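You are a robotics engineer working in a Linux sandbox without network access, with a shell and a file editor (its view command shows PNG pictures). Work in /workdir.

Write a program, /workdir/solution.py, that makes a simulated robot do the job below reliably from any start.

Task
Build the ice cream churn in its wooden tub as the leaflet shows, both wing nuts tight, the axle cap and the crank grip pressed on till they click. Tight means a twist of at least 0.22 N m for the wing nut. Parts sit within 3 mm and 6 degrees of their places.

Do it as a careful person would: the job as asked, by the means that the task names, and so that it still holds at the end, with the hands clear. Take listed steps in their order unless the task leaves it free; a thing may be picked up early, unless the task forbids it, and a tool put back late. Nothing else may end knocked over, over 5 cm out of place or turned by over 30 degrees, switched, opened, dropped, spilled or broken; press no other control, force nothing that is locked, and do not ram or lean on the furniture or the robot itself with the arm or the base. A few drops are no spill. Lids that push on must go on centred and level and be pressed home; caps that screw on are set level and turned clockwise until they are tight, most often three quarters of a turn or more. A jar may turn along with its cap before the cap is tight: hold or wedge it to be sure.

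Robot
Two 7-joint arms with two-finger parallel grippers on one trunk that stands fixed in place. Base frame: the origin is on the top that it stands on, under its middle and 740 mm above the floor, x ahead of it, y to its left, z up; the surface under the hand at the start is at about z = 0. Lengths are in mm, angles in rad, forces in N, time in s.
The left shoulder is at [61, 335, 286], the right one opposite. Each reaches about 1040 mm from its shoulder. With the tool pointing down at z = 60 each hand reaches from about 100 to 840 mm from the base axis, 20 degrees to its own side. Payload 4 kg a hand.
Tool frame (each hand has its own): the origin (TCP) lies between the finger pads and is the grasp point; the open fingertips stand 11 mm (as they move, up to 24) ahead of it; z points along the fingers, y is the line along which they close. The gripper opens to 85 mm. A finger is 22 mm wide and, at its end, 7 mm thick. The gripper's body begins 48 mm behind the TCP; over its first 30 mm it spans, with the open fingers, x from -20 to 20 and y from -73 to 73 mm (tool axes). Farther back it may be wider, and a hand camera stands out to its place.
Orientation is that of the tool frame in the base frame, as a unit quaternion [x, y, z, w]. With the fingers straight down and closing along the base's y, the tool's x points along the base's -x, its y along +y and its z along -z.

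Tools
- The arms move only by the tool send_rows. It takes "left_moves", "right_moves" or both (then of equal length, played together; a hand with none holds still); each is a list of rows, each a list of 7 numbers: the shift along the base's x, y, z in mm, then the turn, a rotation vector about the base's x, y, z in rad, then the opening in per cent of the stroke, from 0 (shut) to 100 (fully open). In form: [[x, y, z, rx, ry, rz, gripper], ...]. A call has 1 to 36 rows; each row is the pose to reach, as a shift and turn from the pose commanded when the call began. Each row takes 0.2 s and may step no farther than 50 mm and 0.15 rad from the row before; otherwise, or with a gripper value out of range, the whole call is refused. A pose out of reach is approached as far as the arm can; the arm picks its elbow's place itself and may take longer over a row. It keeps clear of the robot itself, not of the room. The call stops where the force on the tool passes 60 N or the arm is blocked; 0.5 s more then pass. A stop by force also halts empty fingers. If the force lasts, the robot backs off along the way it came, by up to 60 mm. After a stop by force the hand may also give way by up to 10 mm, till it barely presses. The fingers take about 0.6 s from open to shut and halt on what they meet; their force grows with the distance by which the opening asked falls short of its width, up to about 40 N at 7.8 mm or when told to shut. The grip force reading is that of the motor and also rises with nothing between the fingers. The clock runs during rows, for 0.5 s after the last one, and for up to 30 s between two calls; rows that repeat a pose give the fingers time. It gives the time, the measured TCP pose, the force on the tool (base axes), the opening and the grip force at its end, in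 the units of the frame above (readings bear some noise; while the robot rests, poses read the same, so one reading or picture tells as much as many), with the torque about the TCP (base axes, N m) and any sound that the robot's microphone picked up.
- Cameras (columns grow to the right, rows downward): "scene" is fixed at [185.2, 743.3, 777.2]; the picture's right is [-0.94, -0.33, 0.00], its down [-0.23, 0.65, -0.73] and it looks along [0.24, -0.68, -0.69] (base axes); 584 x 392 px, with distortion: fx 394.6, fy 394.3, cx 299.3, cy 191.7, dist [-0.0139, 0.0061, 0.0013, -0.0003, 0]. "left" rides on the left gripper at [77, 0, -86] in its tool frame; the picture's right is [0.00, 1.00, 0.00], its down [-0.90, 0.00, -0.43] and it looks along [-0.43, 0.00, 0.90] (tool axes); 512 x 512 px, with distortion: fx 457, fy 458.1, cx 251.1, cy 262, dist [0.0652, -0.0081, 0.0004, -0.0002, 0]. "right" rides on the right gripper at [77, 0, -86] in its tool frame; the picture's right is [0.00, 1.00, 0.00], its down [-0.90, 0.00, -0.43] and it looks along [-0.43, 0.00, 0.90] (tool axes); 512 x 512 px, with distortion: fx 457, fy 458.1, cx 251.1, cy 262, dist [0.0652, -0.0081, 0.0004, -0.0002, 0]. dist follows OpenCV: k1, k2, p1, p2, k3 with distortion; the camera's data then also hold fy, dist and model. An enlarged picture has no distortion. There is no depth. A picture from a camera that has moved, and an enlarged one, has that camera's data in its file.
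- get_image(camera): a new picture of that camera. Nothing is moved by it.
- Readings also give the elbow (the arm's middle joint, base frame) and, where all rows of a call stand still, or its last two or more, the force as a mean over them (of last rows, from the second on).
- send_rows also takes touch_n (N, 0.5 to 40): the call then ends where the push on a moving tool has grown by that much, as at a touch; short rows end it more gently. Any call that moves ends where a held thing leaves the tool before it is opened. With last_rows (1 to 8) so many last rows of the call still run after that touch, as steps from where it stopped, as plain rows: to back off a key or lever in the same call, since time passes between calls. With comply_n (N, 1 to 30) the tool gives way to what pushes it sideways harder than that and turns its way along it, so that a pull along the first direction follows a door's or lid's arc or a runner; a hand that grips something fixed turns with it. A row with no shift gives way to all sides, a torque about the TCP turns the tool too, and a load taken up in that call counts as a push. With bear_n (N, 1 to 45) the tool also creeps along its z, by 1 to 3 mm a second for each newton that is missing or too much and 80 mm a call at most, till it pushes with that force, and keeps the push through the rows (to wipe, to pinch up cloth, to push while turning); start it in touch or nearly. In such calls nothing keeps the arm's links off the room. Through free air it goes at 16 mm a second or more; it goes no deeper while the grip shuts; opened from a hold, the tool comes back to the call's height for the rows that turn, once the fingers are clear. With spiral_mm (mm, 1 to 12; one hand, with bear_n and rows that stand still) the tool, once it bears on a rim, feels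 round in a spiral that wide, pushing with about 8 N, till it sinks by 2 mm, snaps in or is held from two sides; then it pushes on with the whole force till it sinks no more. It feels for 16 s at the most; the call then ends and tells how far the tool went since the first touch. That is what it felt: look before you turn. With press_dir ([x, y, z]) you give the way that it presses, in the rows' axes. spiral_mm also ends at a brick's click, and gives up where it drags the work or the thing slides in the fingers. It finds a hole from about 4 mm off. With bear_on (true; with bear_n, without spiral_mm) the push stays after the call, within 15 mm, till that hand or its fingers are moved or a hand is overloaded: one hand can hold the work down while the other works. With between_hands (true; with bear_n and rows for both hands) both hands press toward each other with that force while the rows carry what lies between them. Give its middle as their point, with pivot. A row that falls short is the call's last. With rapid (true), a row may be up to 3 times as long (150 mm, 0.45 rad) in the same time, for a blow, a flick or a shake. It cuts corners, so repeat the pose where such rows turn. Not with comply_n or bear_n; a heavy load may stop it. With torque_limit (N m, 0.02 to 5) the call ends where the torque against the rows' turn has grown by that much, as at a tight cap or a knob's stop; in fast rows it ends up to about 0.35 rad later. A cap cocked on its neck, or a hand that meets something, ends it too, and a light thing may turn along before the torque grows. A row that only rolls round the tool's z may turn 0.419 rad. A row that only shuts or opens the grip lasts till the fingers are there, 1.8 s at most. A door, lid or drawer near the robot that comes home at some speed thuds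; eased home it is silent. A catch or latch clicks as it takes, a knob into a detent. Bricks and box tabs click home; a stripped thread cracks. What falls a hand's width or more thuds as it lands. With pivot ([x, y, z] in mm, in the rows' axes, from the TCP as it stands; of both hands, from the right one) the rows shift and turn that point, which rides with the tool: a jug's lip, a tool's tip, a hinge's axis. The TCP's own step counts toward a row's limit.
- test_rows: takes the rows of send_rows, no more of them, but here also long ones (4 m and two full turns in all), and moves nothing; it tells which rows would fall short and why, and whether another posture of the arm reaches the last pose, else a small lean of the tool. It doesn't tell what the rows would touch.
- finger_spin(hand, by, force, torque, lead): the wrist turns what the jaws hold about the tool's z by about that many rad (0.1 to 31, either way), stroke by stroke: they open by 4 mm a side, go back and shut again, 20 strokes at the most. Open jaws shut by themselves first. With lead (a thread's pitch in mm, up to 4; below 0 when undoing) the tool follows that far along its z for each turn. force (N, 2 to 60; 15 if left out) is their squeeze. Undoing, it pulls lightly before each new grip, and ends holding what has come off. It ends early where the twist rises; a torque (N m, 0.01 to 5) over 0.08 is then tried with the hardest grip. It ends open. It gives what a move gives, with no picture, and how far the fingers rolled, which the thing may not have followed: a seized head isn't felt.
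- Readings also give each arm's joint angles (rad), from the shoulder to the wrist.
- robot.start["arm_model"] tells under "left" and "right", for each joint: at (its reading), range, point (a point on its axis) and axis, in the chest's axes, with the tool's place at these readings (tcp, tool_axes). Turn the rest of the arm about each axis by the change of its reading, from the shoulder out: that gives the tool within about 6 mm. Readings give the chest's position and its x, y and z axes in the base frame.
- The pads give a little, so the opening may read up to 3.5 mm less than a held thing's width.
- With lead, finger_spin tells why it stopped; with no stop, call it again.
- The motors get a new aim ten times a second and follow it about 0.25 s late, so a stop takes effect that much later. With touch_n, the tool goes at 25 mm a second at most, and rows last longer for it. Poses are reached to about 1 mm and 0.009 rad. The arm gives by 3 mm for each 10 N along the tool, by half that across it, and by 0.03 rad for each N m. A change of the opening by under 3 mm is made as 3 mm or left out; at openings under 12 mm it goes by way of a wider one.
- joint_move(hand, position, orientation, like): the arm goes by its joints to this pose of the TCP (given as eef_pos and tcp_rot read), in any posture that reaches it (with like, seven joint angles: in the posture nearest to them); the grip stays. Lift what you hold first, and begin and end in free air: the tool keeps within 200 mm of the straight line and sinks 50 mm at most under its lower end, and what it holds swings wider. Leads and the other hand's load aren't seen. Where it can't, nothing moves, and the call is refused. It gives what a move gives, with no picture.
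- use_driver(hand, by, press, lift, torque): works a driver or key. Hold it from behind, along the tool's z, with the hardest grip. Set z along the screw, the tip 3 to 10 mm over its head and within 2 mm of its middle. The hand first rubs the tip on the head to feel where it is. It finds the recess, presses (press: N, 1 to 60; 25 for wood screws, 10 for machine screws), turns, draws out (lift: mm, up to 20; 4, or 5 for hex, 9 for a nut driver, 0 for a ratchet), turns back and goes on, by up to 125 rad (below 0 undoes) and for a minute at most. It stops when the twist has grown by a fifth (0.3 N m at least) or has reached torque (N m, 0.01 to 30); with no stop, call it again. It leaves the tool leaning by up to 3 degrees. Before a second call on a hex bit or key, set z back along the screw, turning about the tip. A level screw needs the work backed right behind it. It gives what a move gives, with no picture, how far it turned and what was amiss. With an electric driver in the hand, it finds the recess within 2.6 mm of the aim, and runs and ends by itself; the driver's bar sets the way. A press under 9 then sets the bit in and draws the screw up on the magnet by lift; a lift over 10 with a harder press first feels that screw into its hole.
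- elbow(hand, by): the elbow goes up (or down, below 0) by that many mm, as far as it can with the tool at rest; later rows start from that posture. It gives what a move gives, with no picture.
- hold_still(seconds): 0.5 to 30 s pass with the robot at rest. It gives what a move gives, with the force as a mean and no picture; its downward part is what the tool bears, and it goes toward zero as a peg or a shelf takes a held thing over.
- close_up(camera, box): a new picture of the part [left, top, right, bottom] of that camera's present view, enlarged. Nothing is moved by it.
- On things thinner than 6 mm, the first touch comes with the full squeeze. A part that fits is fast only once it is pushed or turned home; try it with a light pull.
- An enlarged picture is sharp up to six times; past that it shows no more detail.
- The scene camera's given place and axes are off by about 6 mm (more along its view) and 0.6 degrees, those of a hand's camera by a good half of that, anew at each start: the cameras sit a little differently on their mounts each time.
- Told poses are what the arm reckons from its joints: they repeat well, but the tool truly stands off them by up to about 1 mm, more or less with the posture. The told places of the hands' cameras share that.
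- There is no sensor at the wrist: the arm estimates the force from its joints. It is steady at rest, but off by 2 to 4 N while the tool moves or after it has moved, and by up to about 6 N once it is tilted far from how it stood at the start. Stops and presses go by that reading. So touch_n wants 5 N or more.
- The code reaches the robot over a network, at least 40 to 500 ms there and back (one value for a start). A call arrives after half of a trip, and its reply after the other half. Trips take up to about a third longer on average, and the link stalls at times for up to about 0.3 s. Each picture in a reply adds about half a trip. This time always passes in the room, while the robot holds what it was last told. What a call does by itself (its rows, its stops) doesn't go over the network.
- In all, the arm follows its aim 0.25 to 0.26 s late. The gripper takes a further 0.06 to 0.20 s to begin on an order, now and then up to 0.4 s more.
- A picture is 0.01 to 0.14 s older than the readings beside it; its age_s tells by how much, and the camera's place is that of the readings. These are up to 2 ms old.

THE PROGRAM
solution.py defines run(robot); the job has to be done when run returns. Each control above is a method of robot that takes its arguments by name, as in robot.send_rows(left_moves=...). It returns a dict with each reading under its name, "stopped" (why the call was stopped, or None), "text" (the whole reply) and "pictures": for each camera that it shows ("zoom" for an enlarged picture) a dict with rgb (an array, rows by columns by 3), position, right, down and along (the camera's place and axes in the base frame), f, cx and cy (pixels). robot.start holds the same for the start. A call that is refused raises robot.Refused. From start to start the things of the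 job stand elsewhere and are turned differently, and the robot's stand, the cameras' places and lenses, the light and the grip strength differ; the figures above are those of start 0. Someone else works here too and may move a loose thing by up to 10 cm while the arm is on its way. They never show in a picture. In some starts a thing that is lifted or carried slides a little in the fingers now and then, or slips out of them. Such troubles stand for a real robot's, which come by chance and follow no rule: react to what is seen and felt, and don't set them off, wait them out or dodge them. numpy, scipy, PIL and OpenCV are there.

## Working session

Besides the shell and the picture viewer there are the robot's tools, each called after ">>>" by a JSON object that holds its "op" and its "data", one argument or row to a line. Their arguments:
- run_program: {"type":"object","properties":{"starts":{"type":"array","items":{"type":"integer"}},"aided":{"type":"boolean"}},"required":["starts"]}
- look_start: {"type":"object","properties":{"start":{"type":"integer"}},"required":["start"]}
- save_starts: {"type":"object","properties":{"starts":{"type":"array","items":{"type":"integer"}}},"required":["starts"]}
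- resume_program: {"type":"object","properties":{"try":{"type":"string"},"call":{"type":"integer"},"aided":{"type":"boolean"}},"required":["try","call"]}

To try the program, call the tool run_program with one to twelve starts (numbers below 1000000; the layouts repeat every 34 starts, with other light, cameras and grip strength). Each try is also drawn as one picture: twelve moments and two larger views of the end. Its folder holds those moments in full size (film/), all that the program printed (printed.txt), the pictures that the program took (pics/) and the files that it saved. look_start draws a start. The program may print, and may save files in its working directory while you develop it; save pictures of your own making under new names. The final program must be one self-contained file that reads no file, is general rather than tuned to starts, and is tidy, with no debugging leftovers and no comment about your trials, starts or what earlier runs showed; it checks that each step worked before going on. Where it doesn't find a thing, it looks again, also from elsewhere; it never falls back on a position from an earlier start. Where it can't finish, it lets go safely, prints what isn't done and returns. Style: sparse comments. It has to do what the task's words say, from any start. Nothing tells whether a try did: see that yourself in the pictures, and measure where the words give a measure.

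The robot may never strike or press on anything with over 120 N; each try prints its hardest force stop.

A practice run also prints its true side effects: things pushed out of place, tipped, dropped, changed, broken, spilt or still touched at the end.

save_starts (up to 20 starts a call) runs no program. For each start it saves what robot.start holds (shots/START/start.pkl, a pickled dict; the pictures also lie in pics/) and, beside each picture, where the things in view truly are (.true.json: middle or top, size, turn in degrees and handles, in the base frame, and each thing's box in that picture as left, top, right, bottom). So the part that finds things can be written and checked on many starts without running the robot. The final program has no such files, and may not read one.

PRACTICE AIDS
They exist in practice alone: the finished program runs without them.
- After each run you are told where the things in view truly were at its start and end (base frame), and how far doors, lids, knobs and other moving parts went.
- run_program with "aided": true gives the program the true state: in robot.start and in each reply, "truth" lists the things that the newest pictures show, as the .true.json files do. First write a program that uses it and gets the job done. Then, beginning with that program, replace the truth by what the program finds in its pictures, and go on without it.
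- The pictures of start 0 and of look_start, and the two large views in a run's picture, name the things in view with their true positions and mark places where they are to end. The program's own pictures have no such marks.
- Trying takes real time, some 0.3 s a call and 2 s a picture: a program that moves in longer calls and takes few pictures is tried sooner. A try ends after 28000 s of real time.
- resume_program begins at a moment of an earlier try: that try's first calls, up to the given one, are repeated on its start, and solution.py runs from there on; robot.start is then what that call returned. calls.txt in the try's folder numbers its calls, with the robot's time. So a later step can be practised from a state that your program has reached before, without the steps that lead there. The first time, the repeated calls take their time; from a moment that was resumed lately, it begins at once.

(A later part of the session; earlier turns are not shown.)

```bash
cd /workdir; cat dev/p7_plan.py; cat dev/p3_parts.py
```

```text
# ---------------------------------------------------------------- planning

# A part goes down to its seat in the tub through one or two mouths. A mouth belongs to a host, lies at
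# some height and is entered when the part is at another; size is how much of the host to look at there.
Step = collections.namedtuple("Step", "kind seat mouths")
Mouth = collections.namedtuple("Mouth", "host height entry size play keyed", defaults=[False])
SHAFT, AXLE, STUD = Mouth(PADDLE, 188, 188, 13, 0.6), Mouth(BRIDGE, 211, 211, 10, 0.8), Mouth(TUB, 180, 183, 8, 0.8)
POCKET, TEETH = Mouth(TUB, 75, 75, 0, 1.5), Mouth(BRIDGE, 188, 188, 0, 0)
# Pressing the grip onto a crank that overhangs would lever the crank off. So the crank goes on half a turn
# back, where it sags onto the small gear, and is cranked forward at the end; what it drives starts back as well.
SAG, LAG = about((15, 0, 0), Y * 0.085), PI / 3
STEPS = (
    Step(BLOCK, shift(0, 66, 12), [POCKET]),
    Step(BLOCK, shift(0, -66, 12), [POCKET]),
    Step(CAN, shift(0, 0, 12), [Mouth(TUB, 22, 22, 0, 1.2)]),
    Step(PADDLE, flat(0, 0, LAG, 16.5), [Mouth(CAN, 140, 140, 50, 3), Mouth(CAN, 22, 23, 0, 1.0)]),
    Step(COVER, shift(0, 0, 134), [SHAFT._replace(entry=182, play=1.2), Mouth(CAN, 140, 140, 50, 1.0)]),
    Step(BRIDGE, shift(0, 0, 160), [Mouth(TUB, 188, 188, 0, 2), Mouth(TUB, 180, 180, 0, 0.8)]),
    Step(NUT, shift(112, 0, 170), [STUD]),
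    Step(NUT, shift(-112, 0, 170), [STUD]),
    Step(BUSH, shift(0, 0, 160), [SHAFT, Mouth(BRIDGE, 170, 170, 10, 0.7)]),
    Step(SMALL_GEAR, flat(0, 0, LAG, 178), [SHAFT._replace(keyed=True)]),
    Step(LARGE_GEAR, shift(48, 0, 178), [AXLE, TEETH]),
    Step(CRANK, flat(48, 0, PI, 192), [AXLE._replace(size=0), Mouth(LARGE_GEAR, 200, 200, 16, 0.7, True)]),
    Step(GRIP, shift(-14, 0, 200), [Mouth(CRANK, 222, 222, 10, 0.7)]),
    Step(CAP, shift(48, 0, 200), [AXLE]),
)
Plan = collections.namedtuple("Plan", "cost hand width grasp start goals")
WIDE, LOOSE = 16, 8
SLIGHT_TILTS = (0, 0.06, 0.15)
ALL_TILTS = (0, 0.15, 0.35, 0.6, 0.8, 1.0, 1.3, 1.55, 1.9, 2.2, 2.5, 2.8, 3.1)


def grasp_of(pinch, T, flip, tilt, floor=0.0):
    """The tool's pose on a part that rests at T, its fingertips just clear of what it rests on."""
    line = T @ pose(pinch.middle) @ turn(Z * (pinch.heading - PI / 2)) @ turn(X * pinch.slope)
    tool = line @ turn(Z * flip) @ turn(Y * (PI + tilt)) @ shift(z=pinch.depth)
    x, y, z, height = tool[2]
    low = max(0.0, floor + 1.5 + 11 * abs(x) + (pinch.width + WIDE + 14) / 2 * abs(y) - height) / max(1 - y * y, 0.1)
    return inv(T) @ tool @ shift(low * x * (1 - 0.9 * z), 0, low * (z + 0.9 * x * x) - finger_tip(pinch.width))


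def is_handy(tool):
    return abs(tool[2, 1]) < 0.8 and tool[2, 2] < -0.2


def headroom(balls):
    """How far a gripper is above the table, with a margin for all but the fingers."""
    return (balls[:, 2] - balls[:, 3] - 4 * (balls[:, 3] > 9)).min()


def fits(shape, pinch, grasp):
    """Whether the open gripper is clear of a part, and its pads will meet the part at the pinch."""
    balls = moved_balls(grasp, gripper_balls(round(pinch.width + WIDE)))
    if (shape.tree.query(balls[:, :3])[0] - balls[:, 3]).min() < 0.5:
        return False
    x, y, z = apply(inv(grasp), shape.skin).T
    if ((abs(x) < 22) & (z < -38)).any():
        return False
    between = y[(abs(x) < 11) & (z < finger_tip(pinch.width) - 1.5) & (abs(y) < pinch.width / 2 + 8)]
    return len(between) > 0 and np.ptp(between) > pinch.width - 3.5


def relabel(kind, T, like):
    """The same pose, turned by the part's symmetry to be as near as it can to another."""
    angle = yaw_of(inv(T) @ like)
    return T @ turn(Z * (angle - wrap(angle, kind.period) if kind.period else angle))


class Planner:
    """Chooses hands, grasps and, for parts that can't go straight to their seats, stops on the table."""

    def __init__(self, rig):
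        self.rig = rig
        self.ground = None
        self.shunned, self.taken = [], []

    def stance(self, hand, but, tool, opening, back, rise):
        """How awkward it is to stand at a tool pose and to come to it, and the joint angles there."""
        rig, arm = self.rig, self.rig.arms[hand]
        q = arm.solve(tool) if is_handy(tool) else None
        nearby = [] if q is None else [arm.solve(tool @ shift(z=-back)), arm.solve(shift(z=rise) @ tool)]
        if q is None or any(p is None or abs(p - q).max() > 1.2 for p in nearby):
            return None
        balls = np.concatenate([rig.arm_balls(hand, q, opening), rig.arm_balls(hand, nearby[0], opening)])
        gap = rig.clearance(hand, balls, but, floor=-60)
        failures = sum(abs(T - tool)[:3, :3].max() < 0.25 and norm((T - tool)[:3, 3]) < 10 for T in self.shunned)
        if gap < 1.5 or headroom(balls) < 0 or failures > 2:
            return None
        strain = np.maximum(0.6 - np.minimum(q - arm.low, arm.high - q), 0).sum()
        return 3 * strain + 0.3 * max(0, 12 - gap) + 2 * angle_between(tool[:3, 2], -Z) + 12 * abs(tool[2, 1]) + 4 * failures, q

    def takes(self, part, T, tilt, pinches, hands=HANDS):
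        """The ways to take a part from pose T at one tilt: a plan with no goal yet, and the joint angles."""
        shape = part.shape
        for (rank, pinch), flip, side in itertools.product(enumerate(pinches), (0, PI), {tilt, -tilt}):
            grasps = [(T @ S, grasp_of(pinch, T @ S, flip, side, shape.bottom(T))) for S in part.kind.turns]
            grasps = [(S, grasp) for S, grasp in grasps if is_handy(S @ grasp) and fits(shape, pinch, grasp)]
            for hand in hands:
                starts = [(S, grasp, self.stance(hand, [part], S @ grasp, pinch.width + WIDE, 45, 30)) for S, grasp in grasps]
                extra = 0.3 * min(rank, 2) + 1.5 * (hand != self.rig.hand)
                for S, grasp, (cost, q) in sorted((s for s in starts if s[2]), key=lambda s: s[2][0])[:3]:
                    yield Plan(cost + extra, hand, pinch.width, grasp, S, []), q

    def ends(self, part, take, goals, rise):
        """The plans that bring a part from one way of taking it to each of these poses."""
        plan, start = take
        for goal in goals:
            if stance := self.stance(plan.hand, [part], goal @ plan.grasp, plan.width + LOOSE, 24, rise):
                yield plan._replace(cost=plan.cost + stance[0] + 0.3 * abs(stance[1] - start).max(), goals=[goal, *goals])

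    def best(self, part, T, goals, rise, tilts, pinches, hands=HANDS):
        """The best hand and grasp to take a part from pose T to one of these poses."""
        for tilt in tilts if goals else ():
            plans = [plan for take in self.takes(part, T, tilt, pinches, hands) for plan in self.ends(part, take, goals, rise)]
            if plans:
                return min(plans, key=lambda plan: plan.cost)
        return None

    def remoteness(self, spot):
        return sum(max(0, abs(norm(spot[:2] - arm.root[:2, 3]) - 470) - 110) for arm in self.rig.arms.values())

    def spots(self, part):
        """Open places among those where things have stood, the handiest first."""
        rig, extent = self.rig, min(np.linalg.norm(part.shape.skin[:, :2], axis=1).max(), 50)
        grid = np.mgrid[tuple(map(slice, self.ground.min_bound, self.ground.max_bound, (30, 30)))].reshape(2, -1).T
        rated = []
        for spot in grid[self.ground.find_simplex(grid) >= 0]:
            balls = np.array([[*spot, 20, extent + 10], [*spot, 120, 50]])
            room = rig.clearance(rig.hand, balls, but=[part], floor=-200)
            if room > 0 and all(norm(spot - taken) > 90 for taken in self.taken):
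                rated.append((0.15 * self.remoteness(spot) - room, *spot))
        spots = []
        for _, *spot in sorted(rated):
            if all(norm(np.subtract(spot, known)) > 100 for known in spots):
                spots.append(spot)
        return spots[:7]

    def placings(self, part, spot, rest, period):
        """Poses in which a part can rest at a spot, clear of other things."""
        poses = [flat(*spot, yaw) @ rest for yaw in np.arange(0, period - 0.01, PI / 6)] or [flat(*spot, 0) @ rest]
        skins = [raised(apply(T, part.shape.sparse), 0) for T in poses]
        return [T for T, skin in zip(poses, skins) if self.rig.clearance(self.rig.hand, skin, [part], -200) > 12]

    def screwing_hands(self):
        """The elbow swings wide while the wrist rolls, so a hand near the wall must not do that."""
        return [h for h in HANDS if -apply(inv(self.rig.wall), self.rig.arms[h].root[:3, 3])[1] > 480]

    def steady(self, part, places, yaws, along):
        """The best hand and grasp to hold an upright round part and take it through these places without a turn."""
        pinch, options = part.kind.holds[0], []
        for hand, tilt, yaw in itertools.product(HANDS, (0, 0.15, -0.15, 0.35, -0.35), yaws):
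            grasp = turn(Z * yaw) @ grasp_of(pinch, part.T, PI / 2, tilt)
            stances = [self.stance(hand, [part, *along], pose(at) @ grasp, pinch.width + WIDE, 30, 10) for at in places]
            if all(stances):
                options.append((max(cost for cost, _ in stances) + 1.5 * (hand != self.rig.hand), hand, grasp))
        if not options:
            raise Trouble(f"the {part.name} is out of reach")
        return min(options, key=lambda option: option[0])[1:]

    def to_seat(self, part, T, step, seat):
        if lean_of(T) > 0.1:
            return None
        seats = [seat @ S for S in part.kind.turns]
        rise = step.mouths[0].entry - step.seat[2, 3] + 12
        if part.kind is NUT:
            return self.best(part, T, seats, rise, (0,), NUT.holds, self.screwing_hands())
        return self.best(part, T, seats, rise, SLIGHT_TILTS, part.kind.holds)

    def to_stop(self, part, step, seat):
        """A move to a place from which the part can go to its seat, or else can be stood up."""
        kind, spots = part.kind, self.spots(part)
        tilts = sorted(ALL_TILTS, key=lambda tilt: abs(tilt - lean_of(part.T) / 2))
        for spot in spots if lean_of(part.T) < 2 else ():
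            standing = [T for T in self.placings(part, spot, np.eye(4), kind.period) if self.to_seat(part, T, step, seat)]
            if plan := self.best(part, part.T, [T @ S for T in standing for S in kind.turns], 30, tilts, kind.holds + kind.spare):
                return plan
        return self.to_tip(part, spots)

    def to_tip(self, part, spots):
        """A move that leaves a fallen part so that it tips over to be as near to upright as it can."""
        shape, pinches, options = part.shape, part.kind.holds + part.kind.spare, []
        takes = [take for tilt in ALL_TILTS for take in self.takes(part, part.T, tilt, pinches)]
        for take, lean, side in itertools.product(takes, np.arange(-1.0, 1.2, 0.125), (0, -0.4, 0.4, -0.7, 0.7)):
            T = turn(X * side) @ turn(Y * (PI + lean)) @ inv(take[0].grasp)
            T = shape.grounded(pose(-apply(T, shape.middle)) @ T)
            drop = max(0.0, 0.5 - headroom(moved_balls(T @ take[0].grasp, gripper_balls(round(take[0].width + LOOSE)))))
            if drop < 8 and (not side or take[0].width < 12):
                farther = turn(unit(swing(Z, T[:3, 2])) * 0.25) @ T
                rest, worst = shape.settled(T), shape.settled(farther)
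                cost = 3 * lean_of(rest) + 2 * lean_of(worst) + 1.5 * norm(rotvec(rest @ inv(T)))
                options.append((cost + 0.3 * drop + abs(side) + 0.15 * take[0].cost, take, shift(z=drop) @ T))
        for _, take, T in sorted(options, key=lambda option: option[0])[:300]:
            for spot in spots[:3]:
                plans = sorted(self.ends(part, take, self.placings(part, spot, T, 2 * PI), 30), key=lambda plan: plan.cost)
                if plans:
                    return max(plans, key=lambda plan: self.prospect(part, shape.settled(plan.goals[0])))
        return None

    def prospect(self, part, T):
        """Whether a part that lies at T can be taken from well behind its top, so as to be stood up."""
        takes = self.takes(part, T, max(0.0, lean_of(T) - 0.9), part.kind.holds + part.kind.spare)
        return next(takes, None) is not None

    def to_shove(self, part):
        """A hand, and the ends of a stroke of its shut fingertips that pushes a part to a more open place."""
        rig, points = self.rig, apply(part.T, part.shape.sparse)

        def room(push):
            return rig.clearance(rig.hand, raised(points + push, 0), [part], -200)

        pushes = [70 * way(a) for a in np.arange(16) * PI / 8 if part.shape.bottom(part.T) < 6]
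        pushes = [push for push in pushes if min(room(push / k) for k in (1, 2, 4)) > min(room(0) - 1, 5)]
        pushes.sort(key=lambda push: 0.15 * self.remoteness(part.middle + push) - room(push))
        hands, sides = (rig.hand, other(rig.hand)), np.arange(8) * PI / 4
        ways = itertools.product((0, 0.5, -0.5), pushes, (0.01, 0.35, 0.7), sides, np.arange(4) * PI / 2, hands)
        for aside, push, lean, side, roll, hand in ways:
            frame = flat(*part.middle[:2], heading(push))
            x, y, _ = apply(inv(frame), points).T
            line = aside * np.ptp(y) / 2
            tip = frame @ shift(x[abs(y - line) < 20].min(initial=0) - 18, line, 0)
            tool = tip @ turn(way(side) * lean) @ turn(Z * roll) @ turn(Y * PI) @ shift(z=-finger_tip(0))
            tool = shift(z=1.5 - headroom(moved_balls(tool, gripper_balls(0)))) @ tool
            stances = (self.stance(hand, [part] * bool(k), pose(0.4 * k * push) @ tool, 0, 45, 30) for k in range(4))
            if all(stances):
                return hand, tool, pose(1.2 * push) @ tool
        raise Stuck(f"the {part.name} can't be taken from where it is")

def cogs(teeth, root, tip, phase=0.0):
    tooth = np.array([(root, -2.0), (tip - 2.7, -2.0), (tip, -0.8), (tip, 0.8), (tip - 2.7, 2.0), (root, 2.0)])
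    return np.concatenate([tooth @ turn(Z * 2 * PI * (k + phase) / teeth)[:2, :2].T for k in range(teeth)])


def rounded(width, depth, r):
    middles = rectangle(width - 2 * r, depth - 2 * r)
    return np.concatenate([circle(r, m, (k - 1) * PI / 2, k * PI / 2)[::12] for k, m in enumerate(middles)])


def make_block():
    s = Shape(2.5).prism(rounded(48, 22, 2.5), 0, 124, faces="b")
    s.outline(rounded(47.4, 21.4, 2.5), 123.3, between=[(0, 1), (-1, 0)])
    for p in rectangle(46.8, 20.8):
        s.line((*p, 3), (*p, 122))
    return s.lathe([(0, 125), (7, 125), (7, 130.3), (6.3, 131), (0, 131)], rings=(2,))


def make_can():
    return Shape(3.0).lathe([(0, 0), (46, 0), (46, 128), (44.6, 128), (44.6, 4), (0, 4)], rings=(1, 2, 3, 4))


def make_paddle():
    s = Shape(2.0).prism(rectangle(7, 7), 161, 171, faces="tv")
    s.lathe([(0, 10), (5, 10), (5, 161), (0, 161)], rings=(2,))
    s.prism(rectangle(80, 6), 0, 7).prism(rectangle(5, 80), 0, 6)
    for side in (turn(Z * 0), turn(Z * PI)):
        s.prism(rectangle(5, 5, (37.5, 0)), 7, 104, faces="tv", frame=side)
        for z in (30, 62, 94):
            s.prism(rectangle(14.5, 2.2), 5, 35, faces="v", frame=side @ shift(z=z) @ turn(X * 0.62) @ turn(Y * PI / 2))
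    return s


def make_cover():
    profile = [(41, 0), (44, 0), (44, 6), (49, 6), (49, 9), (14, 9), (14, 21), (6.1, 21), (6.1, 6), (41, 6)]
    return Shape(2.0).lathe(profile, rings=(3, 4, 5, 6, 7), walls=(5,))


def make_bridge():
    half = np.r_[circle(20, (48, 0), 0.927, PI - 0.927)[::8], circle(22, (0, 0), 0.814, PI - 0.814)[::6]]
    back = (half * (1, -1))[::-1]
    ring = np.r_[circle(16, (112, 0), -PI / 2, PI / 2)[::2], half, circle(16, (-112, 0), PI / 2, 1.5 * PI)[::2], back]
    s = Shape(2.5).prism(ring, 0, 10, [circle(4.6, (112, 0)), circle(4.6, (-112, 0)), circle(8.3)])
    s.lathe([(0, 10), (11, 10), (11, 18), (0, 18)], rings=(2,), at=(48, 0))
    return s.lathe([(0, 18), (5, 18), (5, 50), (4, 51), (0, 51)], rings=(2, 3), at=(48, 0))


def make_nut():
    s = Shape(1.0).lathe([(4.2, 0), (8, 0), (8, 10.8), (4.2, 10.8)], rings=(0, 1, 2, 3))
    wing = np.array([(7, 2), (17, 8), (19, 18), (13, 18), (7, 10)], float)
    for side in (0, PI):
        s.prism(wing, -2, 2, faces="tbv", frame=turn(Z * side) @ turn(X * PI / 2))
    return s


def make_bush():
    return Shape(1.0).lathe([(5.4, 0), (7.8, 0), (7.8, 10), (12.5, 10), (12.5, 18), (5.4, 18)], rings=(0, 1, 3, 4, 5))


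def make_small_gear():
    return Shape(1.2).prism(cogs(12, 14.2, 20.5), 0, 10, [rectangle(7.8, 7.8)])


def make_large_gear():
    s = Shape(1.5).prism(cogs(20, 26.2, 32.5, 0.5), 0, 10, [circle(5.6)])
    s.lathe([(5.6, 10), (15, 10), (15, 14), (5.6, 14)], rings=(2,))
    return s.prism(rectangle(18, 18), 14, 22, [circle(5.6)], "tv")


def make_crank():
    ring = np.r_[circle(10, (62, 0), -1.44, 1.44)[::2], circle(18, (0, 0), 1.44, 2 * PI - 1.44)[::2]]
    s = Shape(1.5).prism(ring, 0, 8, [rectangle(19.1, 19.1)])
    return s.lathe([(0, 8), (4, 8), (4, 29), (3, 30), (0, 30)], rings=(3,), at=(62, 0))


def make_cap():
    profile = [(5, 0), (11, 0), (11, 12.5), (9, 15), (3, 16), (0, 16), (0, 12), (5, 12)]
    return Shape(1.0).lathe(profile, rings=(1,), soft=(2, 3))


def make_grip():
    profile = [(4.3, 0), (10.5, 0), (9.5, 10), (13.5, 29), (13.2, 32), (9, 39), (0, 40), (0, 22), (4.3, 22)]
    return Shape(1.2).lathe(profile, rings=(0, 1), soft=(3, 4, 5))


def make_tub():
    s = Shape(2.5)
    s.lathe([(0, 0), (90, 0), (94, 114), (84.2, 114), (82, 12), (0, 12)], rings=(2, 3), walls=())
    s.lathe([(51.3, 12), (51.3, 22.9), (48, 22.9), (47, 20.7), (47, 12)], rings=(1, 3), walls=())
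    for side in (1, -1):
        at = (0, 65.8 * side)
        s.prism(rectangle(56.7, 29.3, at), 12, 75.2, [rectangle(50.2, 23.9, at)], "t")
        at = (112 * side, 0)
        s.prism(rectangle(32, 26, (108 * side, 0)), 108, 120, faces="")
        s.lathe([(0, 120), (9, 120), (9, 159.2), (8, 160), (0, 160)], rings=(2,), at=at)
        s.lathe([(0, 160), (4, 160), (4, 178.5), (3, 180.2), (0, 180.2)], rings=(3,), at=at, walls=(1,))
    return s


def make_leaflet():
    board = shift(0, -97, 11) @ turn(X * PI / 3)
    s = Shape(8.0).prism(rectangle(420, 297, (0, 148.5)), -6, 0, faces="t", frame=board)
    return s.prism(rectangle(420, 193), 0, 4, faces="")


def make_finger():
    profile = np.array([(0, 0), (0, -70), (28, -70), (26, -45), (12, -20), (8, 0)], float)
    return Shape(4.0).prism(profile, -12, 12, faces="", frame=pose(rot=np.c_[Y, Z, X]))


def make_pads():
    """The edges of the wide open finger pads, in the tool's frame."""
    s = Shape(1.5)
    for side in (1, -1):
        s.line((-11.5, 43.15 * side, -25.5), (-11.5, 43.15 * side, 6.5)).line((-8, 42.35 * side, 9.85), (8, 42.35 * side, 9.85))
        s.line((11, 44.35 * side, -25.5), (11, 44.35 * side, 6.5)).line((11.6, 44.6 * side, -26.95), (11.6, 49.6 * side, -26.95))
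    return s


class Kind:
    """A sort of part.

    period: the turn that maps it onto itself, 0 if it is round; guise: a turn that nearly does.
    clarity: how well its edges show in a close picture.
    blob: the width and the height of its patch in a picture from above.
    tones: its colour against the table, each with how far it may stray.
    holds: pinches that can build it in; spare: pinches that can only move it about.
    """

    def __init__(self, name, shape, period, clarity, blob, tones, holds=(), spare=(), guise=None):
        self.name, self.shape, self.period, self.clarity, self.blob = name, shape, period, clarity, blob
        self.tones = {"red": (0.01, 0.06), "blue": (-0.02, 0.07), **tones}
        self.holds, self.spare = list(holds), list(spare)
        self.turns = [turn(Z * a) for a in np.arange(0, 6.28, period or PI / 12)]
        self.guises = [turn(Z * a) for a in np.arange(guise, period - 0.01, guise)] if guise else []

    def rests(self):
        """The ways in which the part can lie on the table, upright first."""
        rests = [np.eye(4)]
        for down in [Z, *directions(200)]:
            T = self.shape.settled(turn(swing(down + 1e-6 * X, -Z)))
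            if all(angle_between(T[2, :3], (known @ S)[2, :3]) > 0.2 for known in rests for S in self.turns):
                rests.append(T)
        return rests


# The middle of a pinch, the heading of its closing line, the width there, how far the fingertips go past it,
# and the slope of the closing line.
Pinch = collections.namedtuple("Pinch", "middle heading width depth slope", defaults=[0.0])


def all_round(middle, width, depth, count=8):
    return [Pinch(middle, k * PI / count, width, depth) for k in range(count)]


def across_block(z):
    return [Pinch((0, 0, z), PI / 2, 22, 9), Pinch((0, 0, z), 0, 48, 9)]


RED = dict(red=(0.85, 0.25), blue=(-0.05, 0.15))
STEEL = dict(busy=(1, 0.4))
TUB = Kind("tub", make_tub(), PI, 0.75, (170, 70), dict(bright=(-0.6, 0.5), red=(0.19, 0.08), blue=(-0.23, 0.1)))
LEAFLET = Kind("leaflet", make_leaflet(), 2 * PI, 0.85, (300, 130), {})
BLOCK = Kind("freezer block", make_block(), PI, 0.75, (45, 85), dict(red=(-0.5, 0.2), blue=(0.3, 0.13)),
             holds=across_block(116), spare=across_block(85) + across_block(25))
CAN = Kind("cream can", make_can(), 0, 0.58, (90, 110), dict(bright=(-0.8, 0.45)),
           holds=[Pinch((44.6, 0, 116), 0, 4, 12)], spare=[Pinch((44.6, 0, 122), 0, 4, 4)])
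PADDLE = Kind("paddle", make_paddle(), PI, 0.55, (70, 60), STEEL, holds=all_round((0, 0, 148), 10, 13, 4),
              spare=all_round((0, 0, 125), 10, 9), guise=PI / 2)
COVER = Kind("cover", make_cover(), 0, 0.52, (95, 9), dict(bright=(0.03, 0.25), red=(-0.1, 0.04), blue=(0.03, 0.04)),
             holds=[Pinch((0, 0, 16), 0, 28, 5.2)], spare=[Pinch((0, 0, 24), 0, 28, 8.5), Pinch((42.5, 0, -4), 0, 3, 5)])
BRIDGE = Kind("bridge", make_bridge(), 2 * PI, 0.82, (130, 10), RED, holds=[Pinch((0, 0, 5), PI / 2, 34, 3.0)],
              spare=all_round((48, 0, 38), 10, 12) + [Pinch((x, 0, 5), PI / 2, 34, 6) for x in (-85, 85)]
              + [Pinch((-24, 0, 5), PI / 2, 10, 6, PI / 2)], guise=PI)
NUT = Kind("wing nut", make_nut(), PI, 0.5, (22, 9), STEEL, holds=[Pinch((0, 0, 6), PI / 2 - 0.3, 16, 3.5)],
           spare=[Pinch((0, 0, 6), PI / 2 + k * 0.3, 16, 3.5) for k in (1, 0)]
           + [Pinch((0, 0, 15), k * 0.3, 38 - abs(k), 9) for k in (0, 1, -1)])
BUSH = Kind("bush", make_bush(), 0, 0.75, (25, 15), dict(red=(0.22, 0.12), blue=(-0.7, 0.3)),
            holds=[Pinch((0, 0, 14), 0, 25, 2.5)])
SMALL_GEAR = Kind("small gear", make_small_gear(), PI / 2, 0.55, (38, 9), dict(red=(0.21, 0.1), blue=(-0.9, 0.3)),
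                  holds=[Pinch((0, 0, 5), k * PI / 12, 40, 3.3) for k in (1, 3, 5)], guise=PI / 6)
LARGE_GEAR = Kind("large gear", make_large_gear(), PI / 2, 0.55, (60, 11),
                  dict(bright=(0.35, 0.4), blue=(-0.08, 0.12), busy=(1, 0.5)), holds=[Pinch((0, 0, 18), 0, 18, 2.8)],
                  spare=all_round((0, 0, 5), 64, 3.3, 10)[:5], guise=PI / 10)
CRANK = Kind("crank", make_crank(), 2 * PI, 0.82, (55, 8), RED, holds=[Pinch((0, 0, 4), PI / 2, 36, 2.4)],
             spare=all_round((62, 0, 21), 8, 9) + [Pinch((28, 0, 4), PI / 2, 8, 5, PI / 2)])
CAP = Kind("axle cap", make_cap(), 0, 0.7, (22, 12), dict(bright=(-0.95, 0.3)), holds=[Pinch((0, 0, 9), 0, 22, 5)])
GRIP = Kind("crank grip", make_grip(), 0, 0.78, (30, 14), dict(red=(0.19, 0.07), blue=(-0.33, 0.09)),
            holds=[Pinch((0, 0, 29), 0, 27, 9)])
FINGER, PADS = make_finger(), make_pads()


class Thing:
    """One part: its pose where that is known, its seat in the tub once it is built in, and where it was seen in error."""

    def __init__(self, kind):
        self.kind, self.shape, self.name = kind, kind.shape, kind.name
        self.T = self.seat = self.last_seen = None
        self.fast, self.mirages = False, []

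    @property
    def middle(self):
        return apply(self.T, self.shape.middle)

    def place(self, T):
        """Notes where the part was seen; the small gear is the same either way up."""
        self.T = T @ about((0, 0, 5), X * PI) if self.kind is SMALL_GEAR and T[2, 2] < 0 else T

    def forget(self):
        self.last_seen, self.T = self.T, None

    def credit(self, T):
        """A little for a pose that rests as the part last did, and a debit where it was seen so in error."""
        def rests_like(known):
            return known is not None and any(angle_between(T[2, :3], (known @ S)[2, :3]) < 0.3 for S in self.kind.turns)

        errors = sum(rests_like(M) and norm(apply(T - M, self.shape.middle)) < 15 for M in self.mirages)
        return 0.04 * rests_like(self.last_seen) - 0.1 * min(errors, 2)

    def surroundings(self, margin):
        points = apply(self.T, self.shape.sparse)
        return np.concatenate([points + margin * way(a) for a in np.arange(4) * PI / 2])
```

```bash
cd /workdir; cat dev/p6_rig.py; cat dev/p1_base.py | sed -n 1,60p
```

```text
def other(hand):
    return HANDS[hand == "left"]


def finger_tip(width):
    """How far the fingertips stand ahead of the TCP at this opening."""
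    return np.sqrt(57.15 ** 2 - (width / 2 - 4.9) ** 2) - 32.44


@functools.cache
def gripper_balls(width):
    """Balls (x, y, z, radius) in the tool frame that fill the gripper, its camera and the wrist."""
    half, tip = width / 2, finger_tip(width)
    finger = [(x, half + 3.5, tip - back, 4) for x in (-7.5, 0, 7.5) for back in (4, 11, 18)]
    finger += [(x, half + out, tip - back, r) for x in (-6, 6) for out, back, r in ((6, 26, 7), (10, 35, 10))]
    finger += [(0, half + 9, tip - 12, 5.5), (0, half + 15, tip - 48, 16), (0, 39 + half / 1.9, -46 - half / 3, 13)]
    side = finger + [(0, 56 + half / 9, -68 - half / 3, 14), (0, 24, -68, 21), (0, 20, -100, 38)]
    side += [(-44, 7, -93, 14), (62, 28, -154, 24)]
    body = [(0, 0, -68, 21), (75, 0, -95, 28), (45, 0, -110, 28), (-42, 0, -108, 19)]
    wrist = [(0, 0, -135, 42), (0, 0, -185, 78), (0, 0, -260, 50)]
    return np.r_[side, np.multiply(side, (1, -1, 1, 1)), body, wrist]


def moved_balls(T, balls):
    return np.c_[apply(T, balls[:, :3]), balls[:, 3]]


def strung(a, b, r, count):
    return raised(np.linspace(a, b, count), r)


TRUNK = np.r_[strung((0, 0, 0), (0, 0, 70), 50, 4), strung((-90, 0, 110), (50, 0, 110), 38, 7),
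              strung((-50, 0, 130), (-150, 0, 850), 28, 26), [(-170, 0, 950, 110)]]
FOLDED = np.array([0, -0.3, 0, 0.5, 0, 1.2, 0])
STROKE = 85.2


class Rig:
    """The two arms, moved clear of all that is known to stand in the room."""

    def __init__(self, robot):
        self.robot, self.now, self.tools = robot, {}, {}
        self.note(robot.start)
        self.arms = {h: Arm(h, robot.start) for h in HANDS}
        self.lens = {h: robot.start["pictures"][h] for h in HANDS}
        self.told_mount = {h: inv(self.tool(h)) @ pose(p["position"], self.axes_of(p)) for h, p in self.lens.items()}
        self.mount = dict(self.told_mount)
        self.opening = {h: STROKE for h in HANDS}
        columns = [strung(a.root[:3, 3] * (1, 1, 0), a.root[:3, 3], 56, 8) for a in self.arms.values()]
        idle = {h: np.r_[self.arm_balls(h, FOLDED), strung(*self.arms[h].place(FOLDED)[1][:2], 66, 10)] for h in HANDS}
        self.fixed = {h: np.concatenate([TRUNK, *columns, idle[other(h)]]) for h in HANDS}
        self.folded = set()
        self.things = []
        self.wall = None
        self.aimed = {h: self.tool(h)[:3, 3] for h in HANDS}
        self.hand, self.heard = HANDS[0], ""
        self.held = self.hold = self.squeezed = None

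    def call(self, name, **arguments):
        try:
            reply = getattr(self.robot, name)(**arguments)
        except self.robot.Refused as refusal:
            raise Refused(f"{name} was refused: {refusal}")
        self.note(reply)
        self.heard += str(reply.get("heard") or "")
        if self.held and (self.width(self.hand) < 0.45 * self.squeezed or "left the tool" in (reply["stopped"] or "")):
            part, self.held = self.held, None
            part.T, self.aimed[self.hand] = self.load, self.tool(self.hand)[:3, 3]
            raise Lost(f"the {part.name} left the fingers")
        return reply

    def note(self, reply):
        self.now = reply
        for hand in HANDS:
            self.tools[hand] = pose(reply[hand + "_eef_pos"], Rotation.from_quat(reply[hand + "_tcp_rot"]).as_matrix())

    def tool(self, hand):
        return self.tools[hand]

    def joints(self, hand):
        return np.array(self.now[hand + "_joint angles"])

    def width(self, hand):
        return self.now[hand + "_grip_width"]

    def push(self, hand):
        return self.now[hand + "_wrist_force"][2]

    def twist(self, hand):
        return self.now[hand + "_ft_torque"][2]

    @property
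    def clicked(self):
        return "snap" in self.heard or "click" in self.heard

    @staticmethod
    def axes_of(picture):
        return Rotation.from_matrix(np.c_[picture["right"], picture["down"], picture["along"]]).as_matrix()

    @property
    def load(self):
        """The pose of the held part."""
        return self.tool(self.hand) @ self.hold

    def scenery(self, *but):
        """Shapes and poses of all known things that are not in the hand."""
        return [(t.shape, t.T) for t in self.things if t.T is not None and t is not self.held and t not in but]

    def in_sight(self, *but):
        """The scenery and the held part."""
        return self.scenery(*but) + ([(self.held.shape, self.load)] if self.held else [])

    def clearance(self, hand, balls, but=(), floor=0.0):
        """The least distance of these balls from the room, the trunk and the other arm, up to 60."""
        centres, radii = balls[:, :3], balls[:, 3]
        gap = min((centres[:, 2] - radii).min() - floor, 60.0)
        if self.wall is not None:
            gap = min(gap, (-apply(inv(self.wall), centres)[:, 1] - radii).min())
        fixed = self.fixed[hand]
        gap = min(gap, (cdist(centres, fixed[:, :3]) - radii[:, None] - fixed[:, 3]).min())
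        for shape, T in self.scenery(*but):
            local = apply(inv(T), centres)
            near = np.linalg.norm(local - np.clip(local, *shape.box), axis=1) - radii < gap
            if near.any():
                gap = min(gap, (shape.tree.query(local[near])[0] - radii[near]).min())
        return gap

    def arm_balls(self, hand, q, opening=STROKE):
        T, (shoulder, elbow, wrist) = self.arms[hand].place(q)
        links = strung((shoulder + elbow) / 2, elbow, 58, 5), strung(elbow, wrist, 56, 7)
        return np.concatenate([*links, moved_balls(T, gripper_balls(round(opening)))])

    def sweep(self, hand, stops):
        """The balls that fill the arm and its load, at each of many postures between these."""
        postures = [q for a, b in zip(stops, stops[1:] + stops[-1:])
                    for q in np.linspace(a, b, int(abs(b - a) @ (40, 40, 25, 30, 15, 15, 5)) + 1, endpoint=False)]
        balls = np.array([self.arm_balls(hand, q, max(self.width(hand), self.opening[hand])) for q in postures])
        if not self.held:
            return balls
        load = raised(apply(self.hold, self.held.shape.sparse), 3)
        return np.concatenate([balls, [moved_balls(self.arms[hand].place(q)[0], load) for q in postures]], 1)

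    def way_clearance(self, hand, stops):
        return self.clearance(hand, np.concatenate(self.sweep(hand, stops)))

    def can_pass(self, hand, tools, gap):
        """Whether the arm can go straight from one of these poses to the next."""
        stops = [self.arms[hand].solve(T) for T in tools]
        if any(q is None for q in stops) or any(abs(a - b).max() > 1.5 for a, b in zip(stops, stops[1:])):
            return False
        return self.way_clearance(hand, stops) > gap

    def lifted(self, hand, q, level):
        """A posture with the tool higher up: straight up if it can be, else drawn in or raised by the shoulder."""
        arm = self.arms[hand]
        T = arm.place(q)[0]
        inward, rise = (arm.root - T)[:3, 3] * (1, 1, 0), level - T[2, 3]
        swung = np.clip(q - arm.signs * (0, min(rise / norm(inward), 0.6), 0, 0, 0, 0, 0), arm.low, arm.high)
        for back in (0, 30, 60, 100, 150, 220):
            higher = arm.solve(pose(unit(inward) * back + Z * rise) @ T)
            if higher is not None and abs(higher - q).max() < 1.6:
                return max((higher, swung), key=lambda p: self.way_clearance(hand, [q, p])) if back else higher
        return swung

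    def detour(self, hand, start, goal, is_clear):
        """A way through postures picked at random, grown from both ends."""
        arm, random, trees = self.arms[hand], np.random.default_rng(0), ([[start]], [[goal]])
        for side in (0, 1) * 400:
            near = trees[side][random.integers(len(trees[side]))]
            q = np.clip(near[-1] + random.normal(0, 0.2, 7) * (1, 1, 0, 1, 1, 1, 1), arm.low, arm.high)
            if is_clear([near[-1], q]):
                trees[side].append([*near, q])
                far = min(trees[1 - side], key=lambda path: norm(path[-1] - q))
                if is_clear([q, far[-1]]):
                    return [*near, q, *far[::-1]][::-1 if side else 1]
        raise Trouble("there is no clear way")

    def route(self, hand, start, goal):
        """The lowest way between two postures that keeps well clear, but for what is close to something at its ends."""
        ends = [self.sweep(hand, [q])[0] for q in (start, goal)]
        rooms = [np.array([self.clearance(hand, ball[None]) - 3 for ball in end]) for end in ends]

        def is_clear(stops, margin=5):
            balls = self.sweep(hand, stops)
            needs = [room + (margin - 5) / 150 * np.linalg.norm(balls - end, axis=2) for end, room in zip(ends, rooms)]
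            balls[..., 3] += np.minimum(np.minimum(*needs), margin)
            return self.clearance(hand, np.concatenate(balls)) >= 0

        heights = [self.arms[hand].place(q)[0][2, 3] for q in (start, goal)]
        for margin, rise in itertools.product((20, 12, 5), (0, 50, 100, 160, 230, 320, 420)):
            level = min(heights) + rise
            stops = [start, *(self.lifted(hand, q, level) for q, z in zip((start, goal), heights) if z < level), goal]
            if is_clear(stops, margin):
                return stops
        return self.detour(hand, start, goal, is_clear)

    def swing(self, hand, start, goal):
        """A joint move, in pieces where the tool would stray, an outstretched arm would lag, or the robot refuses."""
        arm = self.arms[hand]
        path = np.array([arm.place(q)[0][:3, 3] for q in np.linspace(start, goal, 9)])
        strays = np.linalg.norm(path - np.linspace(path[0], path[-1], 9), axis=1).max() > 130
        sinks = path[:, 2].min() < path[[0, -1], 2].min() - 25
        lags = norm((arm.place(start)[1][2] - arm.root[:3, 3])[:2]) > 650 and start[1] - goal[1] > 0.12
        T = arm.place(goal)[0]
        if not (strays or sinks or lags):
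            with contextlib.suppress(Refused):
                quaternion = Rotation.from_matrix(T[:3, :3]).as_quat().tolist()
                self.call("joint_move", hand=hand, position=T[:3, 3].tolist(), orientation=quaternion, like=goal.tolist())
                self.aimed[hand] = T[:3, 3]
                return self.check_move(hand)
        if abs(goal - start).max() > 0.12:
            self.swing(hand, start, (start + goal) / 2)
            self.swing(hand, (start + goal) / 2, goal)
        else:
            self.glide(hand, T, touch_n=20)
            self.check_move(hand)

    def check_move(self, hand):
        if reason := self.now["stopped"]:
            self.call("hold_still", seconds=1.5)
            self.aimed[hand] = self.tool(hand)[:3, 3]
            raise Trouble(f"the arm {reason}")

    def go(self, hand, goal):
        for q in self.route(hand, self.joints(hand), goal)[1:]:
            if abs(q - self.joints(hand)).max() > 0.004:
                self.swing(hand, self.joints(hand), q)

    def fold(self, hand):
        if hand not in self.folded:
            self.go(hand, np.r_[FOLDED[:6], np.clip(self.joints(hand)[6], -2.8, 2.8)])
            self.folded.add(hand)

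    def travel(self, hand, T):
        """Takes the tool to T through free air, with the other arm folded away."""
        goal = self.arms[hand].solve(T)
        if goal is None:
            raise Trouble("a pose is out of reach")
        self.fold(other(hand))
        self.folded.discard(hand)
        self.hand = hand
        self.go(hand, goal)

    def rows(self, hand, rows, **options):
        """Plays rows of shifts and turns, and keeps count of the commanded position."""
        percent = float(np.clip(100 * self.opening[hand] / STROKE, 0, 100))
        origin, step = self.aimed[hand], np.array(rows[-1][:3], float)
        self.call("send_rows", **{hand + "_moves": [[*map(float, row), percent] for row in rows]}, **options)
        if self.now["stopped"]:
            step = unit(step) * (unit(step) @ (self.tool(hand)[:3, 3] - origin))
        self.aimed[hand] = origin + step

    def glide(self, hand, T, pace=25.0, **options):
        """Takes the tool to T along a straight line; of the arm's present miss, half is taken to last."""
        here = self.tool(hand)
        origin = here[:3, 3] + np.clip((self.aimed[hand] - here[:3, 3]) / 2, -1.2, 1.2)
        step = np.r_[T[:3, 3] - origin, rotvec(T @ inv(here))]
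        count = min(int(max(norm(step[:3]) / pace, norm(step[3:]) / 0.12)) + 1, 36)
        self.rows(hand, np.linspace(0, step, count + 1)[1:], **options)

    def roll(self, hand, angle, pace, rise=0.0, **options):
        """Turns the tool about the upright."""
        self.rows(hand, np.linspace(0, (0, 0, rise, 0, 0, angle), int(abs(angle) / pace) + 2)[1:], **options)

    def set_fingers(self, hand, opening):
        self.opening[hand] = opening
        self.rows(hand, np.zeros((1, 6)))

    def lift_clear(self, hand):
        """Raises the hand and its load straight up till they are clear of all things, as far as the arm reaches."""
        start = goal = self.tool(hand)
        for rise in (10, 20, 30, 50, 80, 110, 140, 170, 200):
            q = self.arms[hand].solve(shift(z=rise) @ start)
            if q is None:
                break
            goal = shift(z=rise) @ start
            if rise >= 30 and self.way_clearance(hand, [q]) > 9:
                break
        self.glide(hand, goal, pace=10, touch_n=20)
        self.check_move(hand)

    def camera_at(self, hand, tool):
        """The hand's camera as it would see from this tool pose."""
        lens, width = self.lens[hand], self.width(hand)
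        blockers = [(FINGER, tool @ turn(Z * a) @ shift(0, width / 2, finger_tip(width))) for a in (0, PI)]
        return Camera(tool @ self.mount[hand], lens["f"], (lens["cx"], lens["cy"]), lens["rgb"].shape[1::-1], blockers)

    def view(self, hand, around=None):
        """A picture from the hand's camera, enlarged round the given points if there are any."""
        if around is None:
            picture = self.robot.get_image(camera=hand)["pictures"][hand]
        else:
            camera = self.camera_at(hand, self.tool(hand))
            full = camera.size.min()
            uv = np.clip(camera.project(around), 0, full)
            side = int(np.clip(1.15 * np.ptp(uv, axis=0).max() + 20, full / 5, full))
            left, top = (int(c) for c in np.clip((uv.min(0) + uv.max(0) - side) / 2, 0, full - side))
            picture = self.robot.close_up(camera=hand, box=[left, top, left + side, top + side])["pictures"]["zoom"]
        # The camera's axes are told with more digits than the tool's.
        self.tools[hand] = pose(self.tool(hand)[:3, 3], self.axes_of(picture) @ self.told_mount[hand][:3, :3].T)
        camera = self.camera_at(hand, self.tool(hand))
        return View(picture, camera.T, camera.blockers)

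    def vantage(self, hand, eye, target, roll=0.0):
        """The tool pose that looks from eye to target, with the picture's top away from the arm's base."""
        along = unit(np.subtract(target, eye))
        right = unit(np.cross(along, way(heading(eye - self.arms[hand].root[:3, 3]) + roll)))
        return pose(eye, np.c_[right, np.cross(along, right), along]) @ inv(self.mount[hand])
"""Builds the ice cream churn in its tub, in the order of the leaflet.

Lengths are in mm and angles in rad; poses are 4 x 4 matrices.
"""
import collections
import contextlib
import copy
import functools
import itertools

import cv2
import numpy as np
from numpy.linalg import inv
from scipy.ndimage import gaussian_filter, median_filter
from scipy.spatial import ConvexHull, Delaunay, cKDTree
from scipy.spatial.distance import cdist
from scipy.spatial.transform import Rotation

PI = np.pi
X, Y, Z = np.eye(3)
HANDS = ("left", "right")


class Trouble(Exception):
    """A step did not work out."""


class Refused(Trouble):
    """The robot would not make a move."""


class Unclear(Trouble):
    """A picture does not show how a part sits in the fingers."""


class Lost(Trouble):
    """A part has to be found again."""


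class NotFound(Trouble):
    """A part shows nowhere."""


class Missed(Lost):
    """A part is not where it seemed to be."""


class Stuck(Lost):
    """No grasp can take a part from where it seems to be."""


# ---------------------------------------------------------------- geometry

def unit(v):
    v = np.asarray(v, float)
    return v / np.maximum(np.linalg.norm(v, axis=-1, keepdims=True), 1e-12)


def norm(v):
    return float(np.linalg.norm(v))
```

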